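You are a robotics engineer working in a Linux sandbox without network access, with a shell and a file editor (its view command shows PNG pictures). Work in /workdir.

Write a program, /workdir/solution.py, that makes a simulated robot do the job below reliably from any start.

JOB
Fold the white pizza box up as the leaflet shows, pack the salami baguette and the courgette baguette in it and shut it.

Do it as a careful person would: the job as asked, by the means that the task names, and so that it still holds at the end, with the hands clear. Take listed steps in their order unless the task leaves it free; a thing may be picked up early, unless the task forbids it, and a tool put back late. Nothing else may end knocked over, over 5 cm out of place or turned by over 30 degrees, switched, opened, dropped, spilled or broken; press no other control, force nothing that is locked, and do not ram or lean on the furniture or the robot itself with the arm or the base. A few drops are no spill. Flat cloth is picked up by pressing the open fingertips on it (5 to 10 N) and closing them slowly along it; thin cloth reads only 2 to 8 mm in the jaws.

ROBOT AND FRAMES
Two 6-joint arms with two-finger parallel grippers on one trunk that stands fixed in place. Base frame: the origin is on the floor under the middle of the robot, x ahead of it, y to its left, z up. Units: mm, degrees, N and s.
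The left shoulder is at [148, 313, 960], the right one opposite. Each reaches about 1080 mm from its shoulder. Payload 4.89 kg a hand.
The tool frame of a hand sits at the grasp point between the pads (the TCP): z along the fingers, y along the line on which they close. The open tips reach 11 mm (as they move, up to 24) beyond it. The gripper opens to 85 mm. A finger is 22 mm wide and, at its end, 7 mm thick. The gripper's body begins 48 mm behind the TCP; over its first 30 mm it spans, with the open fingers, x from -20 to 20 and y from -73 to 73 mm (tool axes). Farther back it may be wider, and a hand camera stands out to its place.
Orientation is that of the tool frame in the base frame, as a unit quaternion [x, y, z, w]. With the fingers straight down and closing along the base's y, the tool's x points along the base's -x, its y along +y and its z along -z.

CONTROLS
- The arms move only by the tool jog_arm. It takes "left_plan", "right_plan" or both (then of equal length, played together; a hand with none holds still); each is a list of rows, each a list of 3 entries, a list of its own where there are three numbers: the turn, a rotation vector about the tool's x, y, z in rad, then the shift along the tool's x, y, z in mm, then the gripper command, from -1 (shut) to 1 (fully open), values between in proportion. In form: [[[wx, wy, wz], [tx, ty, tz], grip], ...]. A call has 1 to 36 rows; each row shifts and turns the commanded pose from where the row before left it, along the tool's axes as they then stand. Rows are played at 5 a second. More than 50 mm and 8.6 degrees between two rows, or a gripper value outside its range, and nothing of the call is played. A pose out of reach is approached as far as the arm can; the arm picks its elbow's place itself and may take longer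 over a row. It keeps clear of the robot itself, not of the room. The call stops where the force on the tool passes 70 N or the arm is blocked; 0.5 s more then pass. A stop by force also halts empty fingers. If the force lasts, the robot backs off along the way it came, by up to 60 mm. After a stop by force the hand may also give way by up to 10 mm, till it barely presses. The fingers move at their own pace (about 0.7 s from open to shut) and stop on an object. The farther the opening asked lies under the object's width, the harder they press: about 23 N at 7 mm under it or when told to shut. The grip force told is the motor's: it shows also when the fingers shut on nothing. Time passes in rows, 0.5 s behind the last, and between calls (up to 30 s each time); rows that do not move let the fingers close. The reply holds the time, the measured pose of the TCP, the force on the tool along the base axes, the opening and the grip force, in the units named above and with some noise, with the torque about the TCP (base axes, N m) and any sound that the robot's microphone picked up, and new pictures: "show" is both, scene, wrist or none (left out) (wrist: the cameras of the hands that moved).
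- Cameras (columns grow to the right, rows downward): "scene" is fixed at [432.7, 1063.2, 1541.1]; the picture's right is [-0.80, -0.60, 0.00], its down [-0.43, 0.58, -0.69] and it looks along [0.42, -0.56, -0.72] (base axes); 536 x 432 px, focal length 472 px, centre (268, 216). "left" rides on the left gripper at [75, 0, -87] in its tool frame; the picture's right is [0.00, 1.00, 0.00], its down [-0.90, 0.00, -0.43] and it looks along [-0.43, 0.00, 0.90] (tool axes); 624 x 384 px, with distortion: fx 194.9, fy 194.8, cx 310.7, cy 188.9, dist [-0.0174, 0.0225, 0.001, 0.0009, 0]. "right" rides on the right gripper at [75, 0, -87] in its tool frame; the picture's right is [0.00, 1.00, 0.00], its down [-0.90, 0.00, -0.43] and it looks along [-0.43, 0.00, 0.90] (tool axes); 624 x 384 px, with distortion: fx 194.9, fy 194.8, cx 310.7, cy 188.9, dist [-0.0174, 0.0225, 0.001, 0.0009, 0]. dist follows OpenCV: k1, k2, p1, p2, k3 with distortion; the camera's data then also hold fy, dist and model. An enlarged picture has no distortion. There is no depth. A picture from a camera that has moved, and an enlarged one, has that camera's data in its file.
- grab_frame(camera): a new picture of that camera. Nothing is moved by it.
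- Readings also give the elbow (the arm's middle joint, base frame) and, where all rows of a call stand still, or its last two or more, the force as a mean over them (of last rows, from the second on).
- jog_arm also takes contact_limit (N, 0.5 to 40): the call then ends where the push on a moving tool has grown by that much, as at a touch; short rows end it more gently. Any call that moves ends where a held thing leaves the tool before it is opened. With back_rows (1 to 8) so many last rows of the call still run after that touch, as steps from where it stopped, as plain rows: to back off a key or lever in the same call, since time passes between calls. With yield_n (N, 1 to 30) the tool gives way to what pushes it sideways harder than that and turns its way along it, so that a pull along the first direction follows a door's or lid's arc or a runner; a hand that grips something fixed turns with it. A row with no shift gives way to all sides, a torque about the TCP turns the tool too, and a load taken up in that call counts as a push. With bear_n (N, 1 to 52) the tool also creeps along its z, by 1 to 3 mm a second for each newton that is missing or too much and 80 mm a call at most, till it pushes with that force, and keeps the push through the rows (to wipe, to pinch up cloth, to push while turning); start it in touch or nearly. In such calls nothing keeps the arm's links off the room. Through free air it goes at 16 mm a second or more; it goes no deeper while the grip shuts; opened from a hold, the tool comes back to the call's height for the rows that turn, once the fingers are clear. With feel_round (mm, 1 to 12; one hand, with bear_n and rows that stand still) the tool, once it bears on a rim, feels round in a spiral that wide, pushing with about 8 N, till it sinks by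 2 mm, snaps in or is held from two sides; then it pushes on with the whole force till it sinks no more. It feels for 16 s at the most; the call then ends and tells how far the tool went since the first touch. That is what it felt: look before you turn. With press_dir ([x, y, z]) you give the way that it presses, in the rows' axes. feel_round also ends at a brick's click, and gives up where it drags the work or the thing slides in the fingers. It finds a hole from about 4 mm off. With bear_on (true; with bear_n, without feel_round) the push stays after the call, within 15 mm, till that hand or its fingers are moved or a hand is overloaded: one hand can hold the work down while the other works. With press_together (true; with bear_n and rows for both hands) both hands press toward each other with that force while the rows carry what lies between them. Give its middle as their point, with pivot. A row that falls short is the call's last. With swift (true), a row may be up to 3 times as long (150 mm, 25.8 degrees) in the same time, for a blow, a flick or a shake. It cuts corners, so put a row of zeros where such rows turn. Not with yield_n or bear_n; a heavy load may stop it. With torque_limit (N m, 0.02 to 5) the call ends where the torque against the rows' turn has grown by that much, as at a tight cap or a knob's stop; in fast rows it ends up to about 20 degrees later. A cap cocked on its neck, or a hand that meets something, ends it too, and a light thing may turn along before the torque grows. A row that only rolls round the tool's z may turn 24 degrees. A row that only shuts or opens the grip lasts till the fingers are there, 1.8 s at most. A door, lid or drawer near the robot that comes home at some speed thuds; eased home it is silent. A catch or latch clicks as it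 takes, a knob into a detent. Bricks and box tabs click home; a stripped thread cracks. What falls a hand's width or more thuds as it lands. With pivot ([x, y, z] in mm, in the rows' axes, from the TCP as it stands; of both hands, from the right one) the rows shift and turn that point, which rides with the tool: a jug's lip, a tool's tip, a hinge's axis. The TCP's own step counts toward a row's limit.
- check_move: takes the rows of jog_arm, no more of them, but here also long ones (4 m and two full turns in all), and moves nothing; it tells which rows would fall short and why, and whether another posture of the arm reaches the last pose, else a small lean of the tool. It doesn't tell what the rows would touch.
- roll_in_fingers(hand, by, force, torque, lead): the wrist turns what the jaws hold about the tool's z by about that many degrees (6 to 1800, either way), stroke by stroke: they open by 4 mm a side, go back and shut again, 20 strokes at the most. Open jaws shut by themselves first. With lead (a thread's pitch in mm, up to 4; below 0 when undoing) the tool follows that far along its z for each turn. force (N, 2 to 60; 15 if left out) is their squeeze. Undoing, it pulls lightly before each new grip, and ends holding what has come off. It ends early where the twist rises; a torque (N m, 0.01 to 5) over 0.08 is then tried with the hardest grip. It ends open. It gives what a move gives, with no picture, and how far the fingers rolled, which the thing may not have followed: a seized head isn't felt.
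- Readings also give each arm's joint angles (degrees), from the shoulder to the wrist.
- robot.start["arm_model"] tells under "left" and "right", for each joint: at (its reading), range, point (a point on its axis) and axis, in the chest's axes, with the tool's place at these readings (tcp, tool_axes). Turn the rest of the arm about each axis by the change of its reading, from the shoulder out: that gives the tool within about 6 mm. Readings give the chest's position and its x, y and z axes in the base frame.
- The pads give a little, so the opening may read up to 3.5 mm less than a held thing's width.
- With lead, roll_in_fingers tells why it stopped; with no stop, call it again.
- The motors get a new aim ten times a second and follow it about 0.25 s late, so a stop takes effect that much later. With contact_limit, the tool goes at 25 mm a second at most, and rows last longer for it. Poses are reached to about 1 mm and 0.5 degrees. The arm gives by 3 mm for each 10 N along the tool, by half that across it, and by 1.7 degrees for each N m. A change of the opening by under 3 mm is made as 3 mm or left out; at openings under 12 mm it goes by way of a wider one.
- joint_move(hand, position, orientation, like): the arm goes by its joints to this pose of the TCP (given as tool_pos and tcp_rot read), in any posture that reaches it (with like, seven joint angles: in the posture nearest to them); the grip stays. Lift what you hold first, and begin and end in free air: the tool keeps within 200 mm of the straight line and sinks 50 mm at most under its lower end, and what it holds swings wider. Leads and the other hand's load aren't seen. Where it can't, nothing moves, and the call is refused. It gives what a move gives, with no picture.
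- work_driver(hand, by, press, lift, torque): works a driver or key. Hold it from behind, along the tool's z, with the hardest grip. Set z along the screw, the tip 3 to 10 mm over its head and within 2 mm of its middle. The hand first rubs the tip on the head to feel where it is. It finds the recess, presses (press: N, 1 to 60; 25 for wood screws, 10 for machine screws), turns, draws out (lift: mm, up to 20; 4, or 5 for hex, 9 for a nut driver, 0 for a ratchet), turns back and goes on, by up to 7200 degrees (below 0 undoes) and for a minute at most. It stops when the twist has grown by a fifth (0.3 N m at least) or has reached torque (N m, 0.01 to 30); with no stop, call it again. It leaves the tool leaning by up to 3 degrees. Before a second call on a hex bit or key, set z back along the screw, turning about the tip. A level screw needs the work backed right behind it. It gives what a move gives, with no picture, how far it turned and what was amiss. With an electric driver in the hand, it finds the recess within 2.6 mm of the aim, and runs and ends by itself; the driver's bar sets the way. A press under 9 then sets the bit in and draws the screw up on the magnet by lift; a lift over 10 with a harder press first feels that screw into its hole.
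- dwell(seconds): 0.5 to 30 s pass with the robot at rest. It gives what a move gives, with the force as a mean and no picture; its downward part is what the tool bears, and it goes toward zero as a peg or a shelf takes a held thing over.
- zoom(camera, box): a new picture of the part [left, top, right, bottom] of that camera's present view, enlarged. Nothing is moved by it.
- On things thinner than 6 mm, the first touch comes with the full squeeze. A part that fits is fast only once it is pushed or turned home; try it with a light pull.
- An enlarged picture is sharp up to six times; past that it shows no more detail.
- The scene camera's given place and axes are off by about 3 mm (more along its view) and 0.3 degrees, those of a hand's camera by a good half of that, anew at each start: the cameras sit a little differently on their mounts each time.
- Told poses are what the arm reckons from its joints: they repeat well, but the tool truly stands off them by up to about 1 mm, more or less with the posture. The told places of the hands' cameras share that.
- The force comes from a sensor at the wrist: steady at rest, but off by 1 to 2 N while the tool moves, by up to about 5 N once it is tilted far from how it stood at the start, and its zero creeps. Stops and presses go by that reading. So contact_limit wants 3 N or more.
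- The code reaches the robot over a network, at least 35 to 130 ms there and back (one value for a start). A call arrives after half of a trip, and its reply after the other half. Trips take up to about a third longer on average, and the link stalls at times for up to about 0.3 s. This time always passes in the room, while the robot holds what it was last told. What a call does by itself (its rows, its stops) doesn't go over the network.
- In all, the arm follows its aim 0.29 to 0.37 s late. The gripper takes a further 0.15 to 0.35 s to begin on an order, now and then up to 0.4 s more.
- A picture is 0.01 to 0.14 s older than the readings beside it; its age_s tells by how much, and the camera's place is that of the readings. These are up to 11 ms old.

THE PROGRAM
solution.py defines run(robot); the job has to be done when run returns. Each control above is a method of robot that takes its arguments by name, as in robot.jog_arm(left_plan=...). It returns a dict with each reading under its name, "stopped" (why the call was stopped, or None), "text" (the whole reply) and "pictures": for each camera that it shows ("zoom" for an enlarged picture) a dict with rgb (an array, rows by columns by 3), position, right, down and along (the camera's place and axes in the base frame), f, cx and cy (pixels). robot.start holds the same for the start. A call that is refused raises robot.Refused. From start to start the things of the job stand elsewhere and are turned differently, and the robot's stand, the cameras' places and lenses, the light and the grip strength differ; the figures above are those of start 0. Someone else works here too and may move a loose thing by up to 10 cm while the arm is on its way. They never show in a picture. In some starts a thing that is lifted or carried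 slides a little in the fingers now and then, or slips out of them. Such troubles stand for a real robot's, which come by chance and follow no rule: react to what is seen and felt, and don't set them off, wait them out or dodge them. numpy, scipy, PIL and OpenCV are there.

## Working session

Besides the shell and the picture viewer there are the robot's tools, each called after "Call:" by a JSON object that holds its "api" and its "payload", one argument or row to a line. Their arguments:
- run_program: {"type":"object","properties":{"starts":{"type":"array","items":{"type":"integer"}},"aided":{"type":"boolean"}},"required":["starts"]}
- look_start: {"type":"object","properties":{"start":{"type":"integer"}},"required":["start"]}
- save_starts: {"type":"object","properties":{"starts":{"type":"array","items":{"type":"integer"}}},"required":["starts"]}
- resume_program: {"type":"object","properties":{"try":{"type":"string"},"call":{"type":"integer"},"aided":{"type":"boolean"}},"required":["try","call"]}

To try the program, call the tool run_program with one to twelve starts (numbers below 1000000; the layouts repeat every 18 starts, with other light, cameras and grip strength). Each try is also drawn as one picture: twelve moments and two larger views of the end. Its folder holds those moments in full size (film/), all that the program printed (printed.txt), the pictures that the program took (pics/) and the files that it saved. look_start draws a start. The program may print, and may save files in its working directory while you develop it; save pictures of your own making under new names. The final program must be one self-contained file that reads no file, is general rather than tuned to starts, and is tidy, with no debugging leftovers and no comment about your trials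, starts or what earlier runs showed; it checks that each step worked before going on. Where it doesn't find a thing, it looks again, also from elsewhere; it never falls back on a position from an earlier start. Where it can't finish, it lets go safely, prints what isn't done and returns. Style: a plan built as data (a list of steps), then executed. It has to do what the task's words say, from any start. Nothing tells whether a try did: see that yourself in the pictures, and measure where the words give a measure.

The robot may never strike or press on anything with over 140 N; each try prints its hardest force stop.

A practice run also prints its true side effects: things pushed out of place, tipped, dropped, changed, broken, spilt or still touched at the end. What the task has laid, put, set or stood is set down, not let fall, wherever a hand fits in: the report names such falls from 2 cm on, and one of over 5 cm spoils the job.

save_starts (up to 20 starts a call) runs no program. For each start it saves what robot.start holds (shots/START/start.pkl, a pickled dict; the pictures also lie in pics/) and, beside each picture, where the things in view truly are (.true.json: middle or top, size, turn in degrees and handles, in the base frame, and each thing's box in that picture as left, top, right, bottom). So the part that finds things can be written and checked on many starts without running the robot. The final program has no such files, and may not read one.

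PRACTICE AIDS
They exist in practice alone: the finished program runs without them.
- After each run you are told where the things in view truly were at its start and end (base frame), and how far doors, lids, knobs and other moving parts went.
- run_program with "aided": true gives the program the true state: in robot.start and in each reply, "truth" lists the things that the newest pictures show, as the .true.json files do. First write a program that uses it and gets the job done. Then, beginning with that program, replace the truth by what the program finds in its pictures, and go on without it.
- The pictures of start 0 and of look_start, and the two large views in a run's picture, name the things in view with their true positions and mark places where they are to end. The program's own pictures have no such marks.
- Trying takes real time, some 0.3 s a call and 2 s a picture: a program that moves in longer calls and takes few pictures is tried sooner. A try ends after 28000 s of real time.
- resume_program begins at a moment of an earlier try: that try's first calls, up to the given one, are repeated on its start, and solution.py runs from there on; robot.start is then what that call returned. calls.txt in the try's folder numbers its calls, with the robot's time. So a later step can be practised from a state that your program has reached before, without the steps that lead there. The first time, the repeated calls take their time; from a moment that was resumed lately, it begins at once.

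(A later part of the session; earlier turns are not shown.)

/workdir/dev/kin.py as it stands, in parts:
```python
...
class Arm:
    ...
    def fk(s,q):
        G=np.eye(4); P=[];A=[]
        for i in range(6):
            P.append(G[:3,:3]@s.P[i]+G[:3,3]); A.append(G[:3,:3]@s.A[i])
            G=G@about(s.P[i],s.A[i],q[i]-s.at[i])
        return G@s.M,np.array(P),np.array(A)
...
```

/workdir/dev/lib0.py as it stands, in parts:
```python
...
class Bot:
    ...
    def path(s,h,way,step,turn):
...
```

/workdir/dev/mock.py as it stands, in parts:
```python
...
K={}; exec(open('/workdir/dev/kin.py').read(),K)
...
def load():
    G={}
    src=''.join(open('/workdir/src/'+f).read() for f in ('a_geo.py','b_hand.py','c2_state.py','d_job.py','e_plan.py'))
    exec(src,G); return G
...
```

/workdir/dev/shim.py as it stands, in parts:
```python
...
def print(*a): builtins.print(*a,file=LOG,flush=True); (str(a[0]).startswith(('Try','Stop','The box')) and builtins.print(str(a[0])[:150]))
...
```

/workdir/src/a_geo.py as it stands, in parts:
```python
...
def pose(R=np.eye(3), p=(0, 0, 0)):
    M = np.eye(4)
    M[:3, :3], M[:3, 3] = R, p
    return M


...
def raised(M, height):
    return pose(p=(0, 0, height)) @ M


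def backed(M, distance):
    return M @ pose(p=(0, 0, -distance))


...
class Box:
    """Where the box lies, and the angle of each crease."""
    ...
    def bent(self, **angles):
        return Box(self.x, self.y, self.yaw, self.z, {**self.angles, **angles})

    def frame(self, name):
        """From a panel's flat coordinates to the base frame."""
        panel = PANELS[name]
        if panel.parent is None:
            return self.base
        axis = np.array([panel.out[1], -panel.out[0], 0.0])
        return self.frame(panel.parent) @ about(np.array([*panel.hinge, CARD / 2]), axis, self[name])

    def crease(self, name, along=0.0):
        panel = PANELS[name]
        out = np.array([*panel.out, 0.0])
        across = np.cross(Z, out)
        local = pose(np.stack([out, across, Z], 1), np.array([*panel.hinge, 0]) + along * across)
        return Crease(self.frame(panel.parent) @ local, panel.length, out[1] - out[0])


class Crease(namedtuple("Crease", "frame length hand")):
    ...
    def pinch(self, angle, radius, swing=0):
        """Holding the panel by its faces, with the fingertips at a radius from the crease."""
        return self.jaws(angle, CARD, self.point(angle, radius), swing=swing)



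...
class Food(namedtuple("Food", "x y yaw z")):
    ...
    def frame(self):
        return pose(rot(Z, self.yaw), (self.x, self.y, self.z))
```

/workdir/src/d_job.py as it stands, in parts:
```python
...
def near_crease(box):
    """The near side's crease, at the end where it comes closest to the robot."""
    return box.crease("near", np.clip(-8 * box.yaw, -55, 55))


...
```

```bash
cd /workdir && cat dev/kin.py dev/mock.py; cut -c1-200 runs/046_start16/log.txt | tail -22; cat runs/046_start11/printed.txt | head -20
```

```text
import numpy as np, pickle
from scipy.spatial.transform import Rotation as Rot
exec(open('/workdir/dev/lib0.py').read())
S0=pickle.load(open('/workdir/shots/0/start.pkl','rb'))
IDX=[0,1,3,4,5,6]
class Arm:
    def __init__(s,h):
        m=S0['arm_model'][h]
        s.at=np.array(m['at'])[IDX]; s.P=np.array(m['point'])[IDX]+[0,0,960]; s.A=np.array(m['axis'])[IDX]
        s.rng=np.array(m['range'])[IDX]
        s.M=T(np.array(m['tool_axes']).T,np.array(m['tcp'])+[0,0,960])
    def fk(s,q):
        G=np.eye(4); P=[];A=[]
        for i in range(6):
            P.append(G[:3,:3]@s.P[i]+G[:3,3]); A.append(G[:3,:3]@s.A[i])
            G=G@about(s.P[i],s.A[i],q[i]-s.at[i])
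        return G@s.M,np.array(P),np.array(A)
    def ik(s,M,q=None,it=60):
        q=s.at.copy() if q is None else np.array(q,float)
        for _ in range(it):
            C,P,A=s.fk(q)
            e=np.r_[M[:3,3]-C[:3,3],200*Rot.from_matrix(M[:3,:3]@C[:3,:3].T).as_rotvec()]
            if np.linalg.norm(e)<.05: break
            J=np.vstack([np.cross(A,C[:3,3]-P).T,200*A.T])
            dq=J.T@np.linalg.solve(J@J.T+25*np.eye(6),e)
            dq*=min(1,.25/np.abs(dq).max())
            q=np.clip(q+np.degrees(dq),s.rng[:,0],s.rng[:,1])
        return q,np.linalg.norm(e)
exec(open('/workdir/dev/ops.py').read())
L,R=Arm('left'),Arm('right')
def caps(arm,q):
    M,P,A=arm.fk(q); z=M[:3,2]; t=M[:3,3]; c=t-242*z
    a5=(c-P[4]); a5/=np.linalg.norm(a5); a4=P[4]-P[3]; a4/=np.linalg.norm(a4)
    return [('upper',P[1],P[2]+(P[1]-P[0]),55),('fore',P[2],P[3],45),('w1',P[3]-40*a4,P[4],45),('w2',P[4]-50*a5,c,45),('w3',c-50*z,t-130*z,42),('body',t-130*z,t-75*z,40),('cam',pt(M,[76,-8,-102]),pt(M,[76,8,-102]),20)]
def pts(cs): return [(n,np.linspace(a,b,12),r) for n,a,b,r in cs]
def gap(c1,c2):
    return min((np.linalg.norm(p[:,None]-q[None],axis=2).min()-r-s,n,m) for n,p,r in pts(c1) for m,q,s in pts(c2))
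def follow(arm,Ms,q=None):
    """IK along poses, from fingers-down home"""
    q=arm.at.copy() if q is None else q; out=[]
    cur=arm.fk(q)[0]
    for M in Ms:
        rv=Rot.from_matrix(cur[:3,:3].T@M[:3,:3]).as_rotvec(); n=int(np.degrees(np.linalg.norm(rv))/20)+1
        for i in range(1,n+1):
            q,e=arm.ik(T(cur[:3,:3]@Rot.from_rotvec(rv*i/n).as_matrix(),cur[:3,3]+(M[:3,3]-cur[:3,3])*i/n),q)
        cur=M; out.append((q.copy(),e))
    return out
def report(tag,arm,Ms,other=None,q=None):
    o=follow(arm,Ms,q); Q=np.array([a for a,_ in o]); e=max(b for _,b in o)
    low=min((min(a[2],b[2])-r-740,n) for q in Q for n,a,b,r in caps(arm,q)[1:5])
    far=max((max(a[0],b[0])+r,n) for q in Q for n,a,b,r in caps(arm,q)[1:])
    s='%s err %.1f elbow %d..%d J4 %d..%d J5 %d..%d J6 %d..%d low %d %s xmax %d'%(tag,e,Q[:,2].min(),Q[:,2].max(),Q[:,3].min(),Q[:,3].max(),Q[:,4].min(),Q[:,4].max(),Q[:,5].min(),Q[:,5].max(),*low,far[0])
    if other is not None: s+=' gap %d %s/%s'%min(gap(caps(arm,q),other) for q in Q)
    print(s); return Q
"""kinematic dry run of the plan: reach, link heights, arm gap"""
import sys,io,contextlib
K={}; exec(open('/workdir/dev/kin.py').read(),K)
import numpy as np
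from scipy.spatial.transform import Rotation
def load():
    G={}
    src=''.join(open('/workdir/src/'+f).read() for f in ('a_geo.py','b_hand.py','c2_state.py','d_job.py','e_plan.py'))
    exec(src,G); return G
class Robot:
    class Refused(Exception): pass
    def __init__(s):
        s.arm={'left':K['L'],'right':K['R']}; s.q={h:a.at.copy() for h,a in s.arm.items()}
        s.M={h:a.M.copy() for h,a in s.arm.items()}; s.w={'left':85,'right':85}; s.log=[]; s.start=s.reply(); s.n=0
    def reply(s,**k):
        r={'stopped':None,'heard':'click, click'}
        for h in s.arm:
            r[h+'_tool_pos']=s.M[h][:3,3].tolist(); r[h+'_tcp_rot']=Rotation.from_matrix(s.M[h][:3,:3]).as_quat()
            r[h+'_grip_width']=max(s.w[h],5.5) if s.w[h]>50 or s.w[h]<40 else 49.2; r[h+'_gripper_force']=2.5; r[h+'_mean force']=[0,0,0]
        return {**r,**k}
    def dwell(s,seconds): return s.reply()
    def zoom(s,**k): return {'pictures':{'zoom':None}}
    def jog_arm(s,left_plan=None,right_plan=None,contact_limit=None):
        h='left' if left_plan else 'right'; o='right' if left_plan else 'left'; s.n+=1
        other=K['caps'](s.arm[o],s.q[o])
        for i,(w,t,g) in enumerate(left_plan or right_plan):
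            assert np.linalg.norm(w)<np.radians(8.6) and np.linalg.norm(t)<50
            D=np.eye(4); D[:3,:3]=Rotation.from_rotvec(w).as_matrix(); D[:3,3]=t
            s.M[h]=s.M[h]@D; s.w[h]=(g+1)*42.5
            s.q[h],e=s.arm[h].ik(s.M[h],s.q[h],it=25)
            c=K['caps'](s.arm[h],s.q[h])
            low=min([p[2]-r-740 for n,a,b,r in c[1:] for p in np.linspace(a,b,6) if p[0]+.7*r>s.edge]+[999])
            gap=K['gap'](c[1:],other[1:])[0] if i%3==0 else 999
            s.log.append((h,s.n,e,s.q[h].copy(),low,max(max(a[0],b[0])+r for n,a,b,r in c[1:]),gap))
            if contact_limit==4 and i==10: return s.reply(stopped='stopped in row 11 (left hand): force')
        return s.reply()
def dry(G,edge,place,food,quiet=False):
    r=Robot(); r.edge=edge; job=G['Job'](r); job.edge=edge; job.box=G['Box'](*place,740)
    job.food={n:G['Food'](*f,752) for n,f in zip((G['SALAMI'],G['COURGETTE']),food)}
    def look():
        job.view(job.box.middle,job.box.yaw,420)
    def food_look(name):
        f=job.food[name]; job.view((f.x,f.y,f.z),0,270); return f
    job.look=look; job.look_at_food=food_look; job.right.travel(G['RIGHT_REST']); look()
    def rep(tag):
        for h in ('left','right'):
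            L=[l for l in r.log if l[0]==h]
            if not L: continue
            Q=np.array([l[3] for l in L]); w=min(L,key=lambda l:abs(l[3][2]))
            print('%-28s %-5s err %4.1f elbow %3d (call %d) J5 %4d..%4d J6 %4d..%4d low %4d xmax %4d gap %3d'%(tag[:28],h,max(l[2] for l in L),abs(w[3][2]),w[1]-L[0][1],Q[:,4].min(),Q[:,4].max(),Q[:,5].min(),Q[:,5].max(),min(l[4] for l in L),max(l[5] for l in L),min(l[6] for l in L)))
        r.log.clear()
    rep('look')
    for st in G['PLAN']:
        if st.station and not G['lies_at'](job,st.station): G['carry'](job,st.station); look(); rep('carry %s'%np.round(job.box.place))
        with contextlib.redirect_stdout(io.StringIO()): st.do(job,*st.args)
        if st.do is G['pack']: job.food[st.args[0]]=G['Food'](job.box.x+36,job.box.y,90,743)
        if st.do is G['fold_lid_panel']: job.box=job.box.bent(back={'near wing':22,'far wing':20,'flap':10}[st.args[0]])
        look(); rep(st.what)
if __name__=='__main__':
    G=load(); print(K['L'].rng.tolist())
    if sys.argv[1]=='17': dry(G,650,(835,558,18),[(811,115,-26),(859,194,-34)])
    else: dry(G,595,(741,462,-20),[(900,203,154),(853,123,146)])
[266] t=609 (680.0 461.0 18.1 z740.4) near=90 far=90 nfe=90 nbe=91 ffe=90 fbe=90 front=89 top=92 inner=88 back=19 nw=83 fw=77 tilt 0
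[282] t=642 (680.0 461.0 18.1 z740.4) near=90 far=90 nfe=90 nbe=91 ffe=90 fbe=90 front=89 top=92 inner=88 back=12 flap=71 nw=83 fw=77 tilt 0
[298] t=672 (713.0 459.0 0.0 z740.4) near=90 far=90 nfe=90 nbe=90 ffe=90 fbe=90 front=89 top=89 inner=90 back=11 flap=68 nw=83 fw=77 tilt 0
[307] t=701 (713.0 460.0 0.6 z740.4) near=90 far=90 nfe=90 nbe=90 ffe=90 fbe=90 front=89 top=89 inner=90 back=8 flap=68 nw=94 fw=77 tilt 0
Trying to press the far wing square: the left hand fell short of its goal.
[316] t=720 (726.0 450.0 9.7 z740.4) near=90 far=90 nfe=90 nbe=90 ffe=90 fbe=90 front=89 top=89 inner=90 back=7 flap=68 nw=94 fw=76 tilt 0
[328] t=739 (712.0 459.0 0.0 z740.4) near=90 far=90 nfe=90 nbe=90 ffe=90 fbe=90 front=89 top=87 inner=92 back=8 flap=68 nw=94 fw=76 tilt 0
Trying to press the far wing square: the left hand fell short of its goal.
[337] t=758 (729.0 458.0 10.4 z740.4) near=90 far=90 nfe=90 nbe=90 ffe=90 fbe=90 front=89 top=87 inner=92 back=7 flap=68 nw=94 fw=76 tilt 0
[349] t=777 (712.0 461.0 0.5 z740.4) near=90 far=90 nfe=90 nbe=90 ffe=90 fbe=90 front=89 top=85 inner=94 back=7 flap=68 nw=94 fw=76 tilt 0
[358] t=806 (734.0 457.0 3.4 z740.4) near=90 far=90 nfe=90 nbe=90 ffe=90 fbe=90 front=89 top=85 inner=94 back=7 flap=68 nw=94 fw=94 tilt 0
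[370] t=825 (713.0 460.0 0.0 z740.4) near=90 far=90 nfe=90 nbe=90 ffe=90 fbe=90 front=89 top=84 inner=96 back=7 flap=68 nw=94 fw=94 tilt 0
grip 49.2 2.9
weight [-0.2  -0.13 -1.39] 49.2 2.5
over [ 0.26 -0.41 -1.24] 49.2 2.8
[391] t=862 (713.0 460.0 0.0 z740.4) near=90 far=90 nfe=90 nbe=90 ffe=90 fbe=90 front=89 top=84 inner=96 back=7 flap=68 nw=94 fw=94 tilt 0
grip 49.2 3.3
weight [-0.13  0.05 -1.34] 49.2 3.2
over [ 0.   -0.19 -0.81] 49.2 2.8
[412] t=898 (713.0 460.0 0.0 z740.4) near=90 far=90 nfe=90 nbe=90 ffe=90 fbe=90 front=89 top=84 inner=96 back=7 flap=68 nw=94 fw=94 tilt 0
[431] t=953 (713.0 461.0 0.0 z740.4) near=90 far=90 nfe=90 nbe=90 ffe=90 fbe=89 front=89 top=84 inner=96 back=88 lid=94 flap=85 nw=93 fw=93 tilt 0
The box is folded, packed and shut.
Trying to fold the near side up: the left hand holds no card: the fingers stand at 7.7 mm.
Trying to fold the far wing: the left hand holds no card: the fingers stand at 9.1 mm.
Trying to fold the far wing: the left hand holds no card: the fingers stand at 6.4 mm.
Trying to press the far wing square: the left hand fell short of its goal.
Trying to press the far wing square: the left hand fell short of its goal.
Trying to press the far wing square: the left hand fell short of its goal.
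Stopped: could not press the far wing square. Not done: press the far wing square; pack the salami baguette; pack the courgette baguette; shut the lid
```

```bash
cd /workdir && python3 - <<'E'
import json,glob
for s in range(18):
    seen={}
    for f in sorted(glob.glob(f'shots/{s}/**/*.true.json',recursive=True)):
        d=json.load(open(f))
        for t in (d if isinstance(d,list) else d.get('things',d.get('truth',[]))):
            seen[t['name']]=t
    b=seen.get('white pizza box'); 
    print(s, b and (b['centre'][:2],b['yaw']), [(n[:4],seen[n]['centre'][:2],seen[n]['yaw']) for n in seen if 'baguette' in n])
E
ls shots/0 shots/0/*; nproc; free -g
```

```text
0 ([843.0, 476.0], 8.0) [('sala', [715.0, 178.0], -161.0), ('cour', [738.0, 88.0], -169.0)]
1 ([748.0, 511.0], -21.0) [('sala', [810.0, 183.0], -133.0), ('cour', [871.0, 114.0], -141.0)]
2 ([761.0, 485.0], -28.0) [('sala', [758.0, 124.0], -46.0), ('cour', [829.0, 182.0], -54.0)]
3 ([795.0, 499.0], 18.0) [('sala', [748.0, 189.0], 172.0), ('cour', [728.0, 99.0], 164.0)]
4 ([746.0, 513.0], -9.0) [('sala', [791.0, 159.0], -55.0), ('cour', [871.0, 205.0], -63.0)]
5 ([738.0, 522.0], -17.0) [('sala', [792.0, 232.0], 171.0), ('cour', [770.0, 143.0], 163.0)]
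6 ([780.0, 561.0], 12.0) [('sala', [808.0, 129.0], 37.0), ('cour', [760.0, 207.0], 29.0)]
7 ([758.0, 537.0], 14.0) [('sala', [823.0, 193.0], 89.0), ('cour', [732.0, 203.0], 81.0)]
8 ([741.0, 462.0], -20.0) [('sala', [900.0, 203.0], 154.0), ('cour', [853.0, 123.0], 146.0)]
9 ([799.0, 465.0], -9.0) [('sala', [809.0, 173.0], 95.0), ('cour', [717.0, 172.0], 87.0)]
10 ([744.0, 472.0], -7.0) [('sala', [698.0, 122.0], -84.0), ('cour', [790.0, 124.0], -92.0)]
11 ([732.0, 605.0], -10.0) [('sala', [817.0, 235.0], 158.0), ('cour', [776.0, 153.0], 150.0)]
12 ([743.0, 522.0], 10.0) [('sala', [876.0, 98.0], 36.0), ('cour', [828.0, 177.0], 28.0)]
13 ([853.0, 483.0], -3.0) [('sala', [819.0, 124.0], 58.0), ('cour', [746.0, 179.0], 50.0)]
14 ([796.0, 481.0], 2.0) [('sala', [848.0, 166.0], 134.0), ('cour', [777.0, 108.0], 126.0)]
15 ([757.0, 511.0], -10.0) [('sala', [891.0, 214.0], 115.0), ('cour', [804.0, 182.0], 107.0)]
16 ([784.0, 493.0], -9.0) [('sala', [734.0, 135.0], -18.0), ('cour', [771.0, 220.0], -26.0)]
17 ([835.0, 558.0], 18.0) [('sala', [811.0, 115.0], -26.0), ('cour', [859.0, 194.0], -34.0)]
shots/0/start.pkl

shots/0:
pics
start.pkl

shots/0/pics:
000_left.json
000_left.png
000_left.true.json
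000_right.json
000_right.png
000_right.true.json
000_scene.json
000_scene.png
000_scene.true.json
2
               total        used        free      shared  buff/cache   available
Mem:               3           0           3           0           0           3
Swap:              0           0           0
```

```bash
cd /workdir && grep -h "^\[2[34]\]" runs/04[56]_start*/log.txt runs/045_start*/printed.txt 2>/dev/null | cut -c1-60; cat > /tmp/n.py <<'E'
import sys; sys.path.insert(0,'/workdir/dev'); sys.argv=['x']
from mock import *
G=load(); globals().update(G); np.set_printoptions(precision=0,suppress=True)
L=K['L']
def near(place,slope=40,swing=0,along=None):
    b=Box(*place,740); c=near_crease(b) if along is None else b.crease('near',along)
    out=[]
    for M in (backed(c.pinch(slope,26,swing),35)@pose(p=(0,0,0)),c.pinch(slope,26,swing),c.pinch(100,26,swing),c.pinch(149,26,swing)):
        out.append(M)
    out[0]=raised(out[0],-20)
    o=K['follow'](L,out)
    q=o[0][0]; M,P,A=L.fk(q)
    print(place,slope,swing,along,'q',q,'wrist',P[3],P[4],'err',np.array([e for _,e in o]),'last q',o[-1][0])
for p in [(679,493,-7.5),(693,489,-30),(690,494,16),(684,607,-11),(679,540,-7.5),(679,560,-7.5),(680,493,0),(680,493,5)]: near(p)
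near((679,493,-7.5),along=0); near((679,493,-7.5),along=-55);near((679,493,-7.5),swing=20);near((679,493,-7.5),swing=-20)
E
python3 /tmp/n.py
```

```text
[23] t=42 (684.0 607.0 -11.0 z740.1)  tilt 0
[24] t=50 (679.0 493.0 -7.5 z740.6)  tilt 0
[23] t=42 (685.0 531.0 -11.0 z740.2)  tilt 0
[23] t=43 (743.0 555.0 16.3 z740.1)  tilt 0
[23] t=44 (693.0 489.0 -29.9 z740.5)  tilt 0
[24] t=44 (690.0 494.0 16.3 z739.9)  tilt 0
[23] t=42 (744.0 555.0 16.3 z740.1)  tilt 0 ['inner wall', '
[23] t=42 (691.0 532.0 13.3 z740.2)  tilt 0 ['inner wall', '
[24] t=42 (689.0 479.0 -21.2 z740.4)  tilt 0 ['inner wall', 
(679, 493, -7.5) 40 0 None q [-42.  51. 154. 243.  55.  53.] wrist [189. 526. 870.] [274. 431. 870.] err [0. 0. 0. 0.] last q [-10.  60.  61.  63. 105.  81.]
(693, 489, -30) 40 0 None q [-54.  34. 146. 188.  40.  10.] wrist [208. 608. 919.] [310. 533. 919.] err [0. 0. 0. 0.] last q [ -6.  56.  69.  72. 120.  70.]
(690, 494, 16) 40 0 None q [-34.  52. 150. 251.  76.  78.] wrist [220. 520. 857.] [291. 415. 857.] err [0. 0. 0. 0.] last q [-22.  62.  55.  59.  95.  87.]
(684, 607, -11) 40 0 None q [-59.  41. 147. 211.  44.  30.] wrist [181. 605. 894.] [289. 539. 894.] err [0. 0. 0. 0.] last q [-18.  60.  60.  64. 114.  74.]
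(679, 540, -7.5) 40 0 None q [-49.  48. 153. 234.  50.  46.] wrist [182. 550. 877.] [278. 467. 877.] err [0. 0. 0. 0.] last q [-13.  60.  61.  63. 108.  79.]
(679, 560, -7.5) 40 0 None q [-52.  47. 152. 230.  49.  43.] wrist [180. 561. 880.] [280. 483. 880.] err [0. 0. 0. 0.] last q [-15.  60.  60.  63. 109.  78.]
(680, 493, 0) 40 0 None q [-43.  51. 152. 244.  59.  59.] wrist [196. 536. 866.] [282. 442. 866.] err [0. 0. 0. 0.] last q [-15.  61.  57.  60. 103.  82.]
(680, 493, 5) 40 0 None q [-45.  51. 151. 245.  61.  62.] wrist [194. 542. 864.] [283. 451. 864.] err [0. 0. 0. 0.] last q [-19.  62.  56.  60. 102.  83.]
(679, 493, -7.5) 40 0 0 q [-49.  47. 151. 232.  50.  46.] wrist [189. 558. 877.] [285. 475. 877.] err [0. 0. 0. 0.] last q [-14.  61.  59.  62. 108.  79.]
(679, 493, -7.5) 40 0 -55 q [-55.  43. 147. 220.  47.  39.] wrist [193. 595. 883.] [296. 521. 883.] err [0. 0. 0. 0.] last q [-18.  62.  55.  61. 111.  76.]
(679, 493, -7.5) 40 20 None q [-52.  37. 149. 193.  37.  25.] wrist [198. 584. 908.] [298. 506. 908.] err [0. 0. 0. 0.] last q [-17.  61.  58.  59.  91.  78.]
(679, 493, -7.5) 40 -20 None q [-21.  57. 150. 260.  88.  72.] wrist [232. 477. 841.] [276. 358. 841.] err [0. 0. 0. 0.] last q [ -3.  58.  67.  68. 119.  84.]
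```

```bash
cd /workdir && cat > /tmp/n.py <<'E'
import sys; sys.path.insert(0,'/workdir/dev'); sys.argv=['x']
from mock import *
G=load(); globals().update(G); np.set_printoptions(precision=0,suppress=True)
L=K['L']
def near(yaw,y,slope=40,swing=0,along=-50,E=592):
    b=Box(700,y,yaw,740); c=b.crease('near',along); b=Box(700+(E-12)-c.frame[0,3],y,yaw,740); c=b.crease('near',along)
    out=[raised(backed(c.pinch(slope,26,swing),35),-20),c.pinch(slope,26,swing),c.pinch(100,26,swing),c.pinch(149,26,swing)]
    o=K['follow'](L,out)
    print(b.place,slope,swing,'q',o[0][0],'err',np.array([e for _,e in o]),'last q',o[-1][0])
for slope,sw in ((40,0),(34,0),(34,15)):
  for yaw in (-30,-15,0,20): near(yaw,480,slope,sw)
print()
def low(q,E): return min([p[2]-r-740 for n,a,b,r in K['caps'](L,q)[1:] for p in np.linspace(a,b,6) if p[0]+.7*r>E]+[999])
for E,pl in ((595,(680,460,18)),(650,(710,448,23))):
  for slope in (57,50,45):
    for sw in (0,-20,20):
        b=Box(*pl,740); c=b.bent(back=12).crease('far wing',15); c2=b.bent(back=25).crease('far wing',15)
        out=[raised(c.pinch(slope,19,sw),65),c.pinch(slope,19,sw),c2.pinch(95,19,sw),c2.pinch(143,19,sw)]
        o=K['follow'](L,out); print(E,slope,sw,'elbow',np.array([q[2] for q,_ in o]),'J5',np.array([q[4] for q,_ in o]),'err',np.array([e for _,e in o]),'low',np.array([low(q,E) for q,_ in o]))
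E
python3 /tmp/n.py
```

```text
[634. 480. -30.] 40 0 q [-61.  32. 139. 169.  40.  -2.] err [0. 0. 0. 0.] last q [-12.  55.  72.  76. 125.  65.]
[655. 480. -15.] 40 0 q [-59.  39. 148. 206.  43.  25.] err [0. 0. 0. 0.] last q [-15.  59.  63.  67. 115.  73.]
[672. 480.   0.] 40 0 q [-50.  50. 152. 239.  54.  53.] err [0. 0. 0. 0.] last q [-18.  61.  58.  61. 105.  80.]
[683. 480.  20.] 40 0 q [-26.  53. 150. 253.  85.  86.] err [0. 0. 0. 0.] last q [-22.  60.  59.  61.  92.  89.]
[634. 480. -30.] 34 0 q [-64.  35. 140. 168.  34.  -8.] err [0. 0. 0. 0.] last q [-12.  55.  72.  76. 125.  65.]
[655. 480. -15.] 34 0 q [-62.  47. 149. 214.  36.  22.] err [0. 0. 0. 0.] last q [-15.  59.  63.  67. 115.  73.]
[672. 480.   0.] 34 0 q [-53.  60. 152. 253.  48.  53.] err [0. 0. 0. 0.] last q [-18.  61.  58.  61. 105.  80.]
[683. 480.  20.] 34 0 q [-27.  62. 149. 267.  85.  86.] err [0. 0. 0. 0.] last q [-22.  60.  59.  61.  92.  89.]
[634. 480. -30.] 34 15 q [-63.  34. 126. 131.  38. -25.] err [0. 0. 0. 0.] last q [-17.  60.  61.  64. 115.  66.]
[655. 480. -15.] 34 15 q [-64.  35. 140. 166.  33.  -2.] err [0. 0. 0. 0.] last q [-20.  62.  56.  59. 105.  72.]
[672. 480.   0.] 34 15 q [-61.  48. 150. 215.  34.  30.] err [0. 0. 0. 0.] last q [-23.  62.  56.  58.  95.  78.]
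[683. 480.  20.] 34 15 q [-45.  66. 152. 266.  55.  73.] err [0. 0. 0. 0.] last q [-27.  59.  63.  62.  81.  86.]

595 57 0 elbow [ 39.  44.  93. 122.] J5 [107. 107. 113.  87.] err [0. 0. 0. 0.] low [161.  96. 144.  98.]
595 57 -20 elbow [ 45.  49.  93. 116.] J5 [124. 124. 134. 114.] err [0. 0. 0. 0.] low [147.  82. 109.  64.]
595 57 20 elbow [ 36.  41.  91. 122.] J5 [91. 91. 93. 64.] err [0. 0. 0. 0.] low [163.  98. 153. 113.]
595 50 0 elbow [ 21.  28.  93. 122.] J5 [108. 108. 113.  87.] err [0. 0. 0. 0.] low [152.  87. 144.  98.]
595 50 -20 elbow [ 31.  35.  93. 116.] J5 [124. 124. 134. 114.] err [0. 0. 0. 0.] low [138.  73. 109.  64.]
595 50 20 elbow [ 17.  25.  91. 122.] J5 [92. 92. 93. 64.] err [0. 0. 0. 0.] low [155.  90. 153. 113.]
595 45 0 elbow [  2.   2. 154. 135.] J5 [108. 111. 114.  87.] err [480. 478. 582. 301.] low [-188. -187.  999.  999.]
595 45 -20 elbow [ 16.  22.  93. 116.] J5 [124. 124. 134. 114.] err [0. 0. 0. 0.] low [132.  67. 109.  64.]
595 45 20 elbow [  2.   2. 163. 142.] J5 [90. 88. 93. 64.] err [480. 485. 641. 357.] low [-191. -191.  999.  999.]
650 57 0 elbow [ 37.  41.  91. 121.] J5 [105. 105. 114.  95.] err [0. 0. 0. 0.] low [161.  96. 144. 999.]
650 57 -20 elbow [ 39.  43.  89. 113.] J5 [122. 122. 135. 122.] err [0. 0. 0. 0.] low [147.  82. 109.  64.]
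650 57 20 elbow [ 38.  43.  91. 122.] J5 [88. 88. 94. 70.] err [0. 0. 0. 0.] low [163.  98. 153. 999.]
650 50 0 elbow [ 16.  25.  91. 121.] J5 [105. 105. 114.  95.] err [0. 0. 0. 0.] low [152.  87. 144. 999.]
650 50 -20 elbow [ 22.  28.  89. 113.] J5 [121. 121. 135. 122.] err [0. 0. 0. 0.] low [138.  73. 109.  64.]
650 50 20 elbow [ 20.  28.  91. 122.] J5 [89. 89. 94. 70.] err [0. 0. 0. 0.] low [155.  90. 153. 999.]
650 45 0 elbow [  2.   2.  74. 134.] J5 [105. 106. 130.  95.] err [476. 477. 524. 305.] low [-189. -189. -198.  999.]
650 45 -20 elbow [  2.   4.  89. 113.] J5 [121. 121. 135. 122.] err [124.   0.   0.   0.] low [ 32.  67. 109.  64.]
650 45 20 elbow [  2.   2. 163. 141.] J5 [86. 84. 94. 70.] err [479. 486. 644. 352.] low [-190. -190.  999.  999.]
```

```bash
cd /workdir && python3 - <<'E'
import pickle,glob,numpy as np
for d in sorted(glob.glob('runs/04[56]_start*')):
    last={}
    for f in sorted(glob.glob(d+'/look_*.pkl')):
        k=pickle.load(open(f,'rb'))
        for n,t in k['truth'].items():
            if 'baguette' in n or 'board' in n or 'leaflet' in n:
                c=np.array(t['centre'])
                if n in last and np.linalg.norm(c-last[n])>2: print(d,f[-7:-4],n,last[n],'->',c,t['yaw'])
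                last[n]=c
print(k['truth'].keys())
for n in ('salami baguette','white pizza box'): print(k['truth'][n])
E
cat start0/pics/000_left.json; python3 -c "
import json
for t in json.load(open('/workdir/shots/0/pics/000_scene.true.json')): print(t['name'],t.get('centre'),t.get('size'))" 2>&1 | head -40
```

```text
runs/045_start7 335 salami baguette [823. 193. 763.] -> [748. 461. 754.] 90.0
runs/045_start7 357 courgette baguette [732. 203. 763.] -> [676. 462. 754.] 90.0
runs/045_start7 375 salami baguette [748. 461. 754.] -> [747. 463. 754.] 91.0
runs/045_start8 337 salami baguette [900. 203. 763.] -> [747. 463. 754.] 90.0
runs/045_start8 358 courgette baguette [853. 123. 763.] -> [675. 463. 754.] 90.0
runs/045_start8 376 salami baguette [747. 463. 754.] -> [746. 465. 754.] 91.0
runs/046_start13 375 salami baguette [819. 124. 763.] -> [748. 463. 754.] 89.0
runs/046_start13 398 courgette baguette [746. 179. 763.] -> [676. 464. 754.] 89.0
runs/046_start16 391 salami baguette [734. 135. 763.] -> [749. 460. 754.] -90.0
runs/046_start16 412 courgette baguette [771. 220. 763.] -> [677. 461. 754.] -90.0
runs/046_start17 348 salami baguette [811. 115. 763.] -> [785. 458. 754.] -78.0
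runs/046_start17 369 courgette baguette [859. 194. 763.] -> [715. 443. 754.] -78.0
runs/046_start2 358 salami baguette [758. 124. 763.] -> [747. 460. 754.] -92.0
runs/046_start2 379 courgette baguette [829. 182. 763.] -> [676. 463. 754.] -92.0
runs/046_start2 397 salami baguette [747. 460. 754.] -> [750. 468. 754.] -92.0
runs/046_start2 397 courgette baguette [676. 463. 754.] -> [677. 470. 754.] -91.0
runs/046_start2 416 salami baguette [750. 468. 754.] -> [751. 462. 754.] -94.0
runs/046_start2 416 courgette baguette [677. 470. 754.] -> [678. 468. 754.] -94.0
dict_keys(['white pizza box', 'salami baguette', 'inside', 'courgette baguette', 'red plug', 'serving board', 'left back ear', 'left side', 'yellow plug', 'left lid wing', 'back wall', 'left front ear', 'lid', 'front wall', 'wall top', 'right side', 'inner wall', 'right front ear', 'right back ear', 'right lid wing', 'lid flap', 'leaflet'])
{'name': 'salami baguette', 'centre': [748.0, 189.0, 763.0], 'size': [132.0, 50.0, 22.0], 'yaw': 172.0, 'tilt': 0, 'foot_top_z': [752.0, 774.0]}
{'name': 'white pizza box', 'centre': [711.0, 460.0, 741.0], 'size': [183.0, 193.0, 3.0], 'yaw': 0.0, 'tilt': 0, 'foot_top_z': [740.0, 743.0]}
{"position": [431.0, 611.6, 1113.1], "right": [0.0003, 1.0, -0.0007], "down": [0.9025, 0.0001, 0.4307], "along": [0.4307, -0.0007, -0.9025], "f": 194.9, "cx": 310.7, "cy": 188.9, "fy": 194.8, "dist": [-0.0174, 0.0225, 0.001, 0.0009, 0], "model": "radial", "age_s": 0.051}Traceback (most recent call last):
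  File "<string>", line 3, in <module>
    for t in json.load(open('/workdir/shots/0/pics/000_scene.true.json')): print(t['name'],t.get('centre'),t.get('size'))
                                                                                 ~^^^^^^^^
TypeError: string indices must be integers, not 'str'
```

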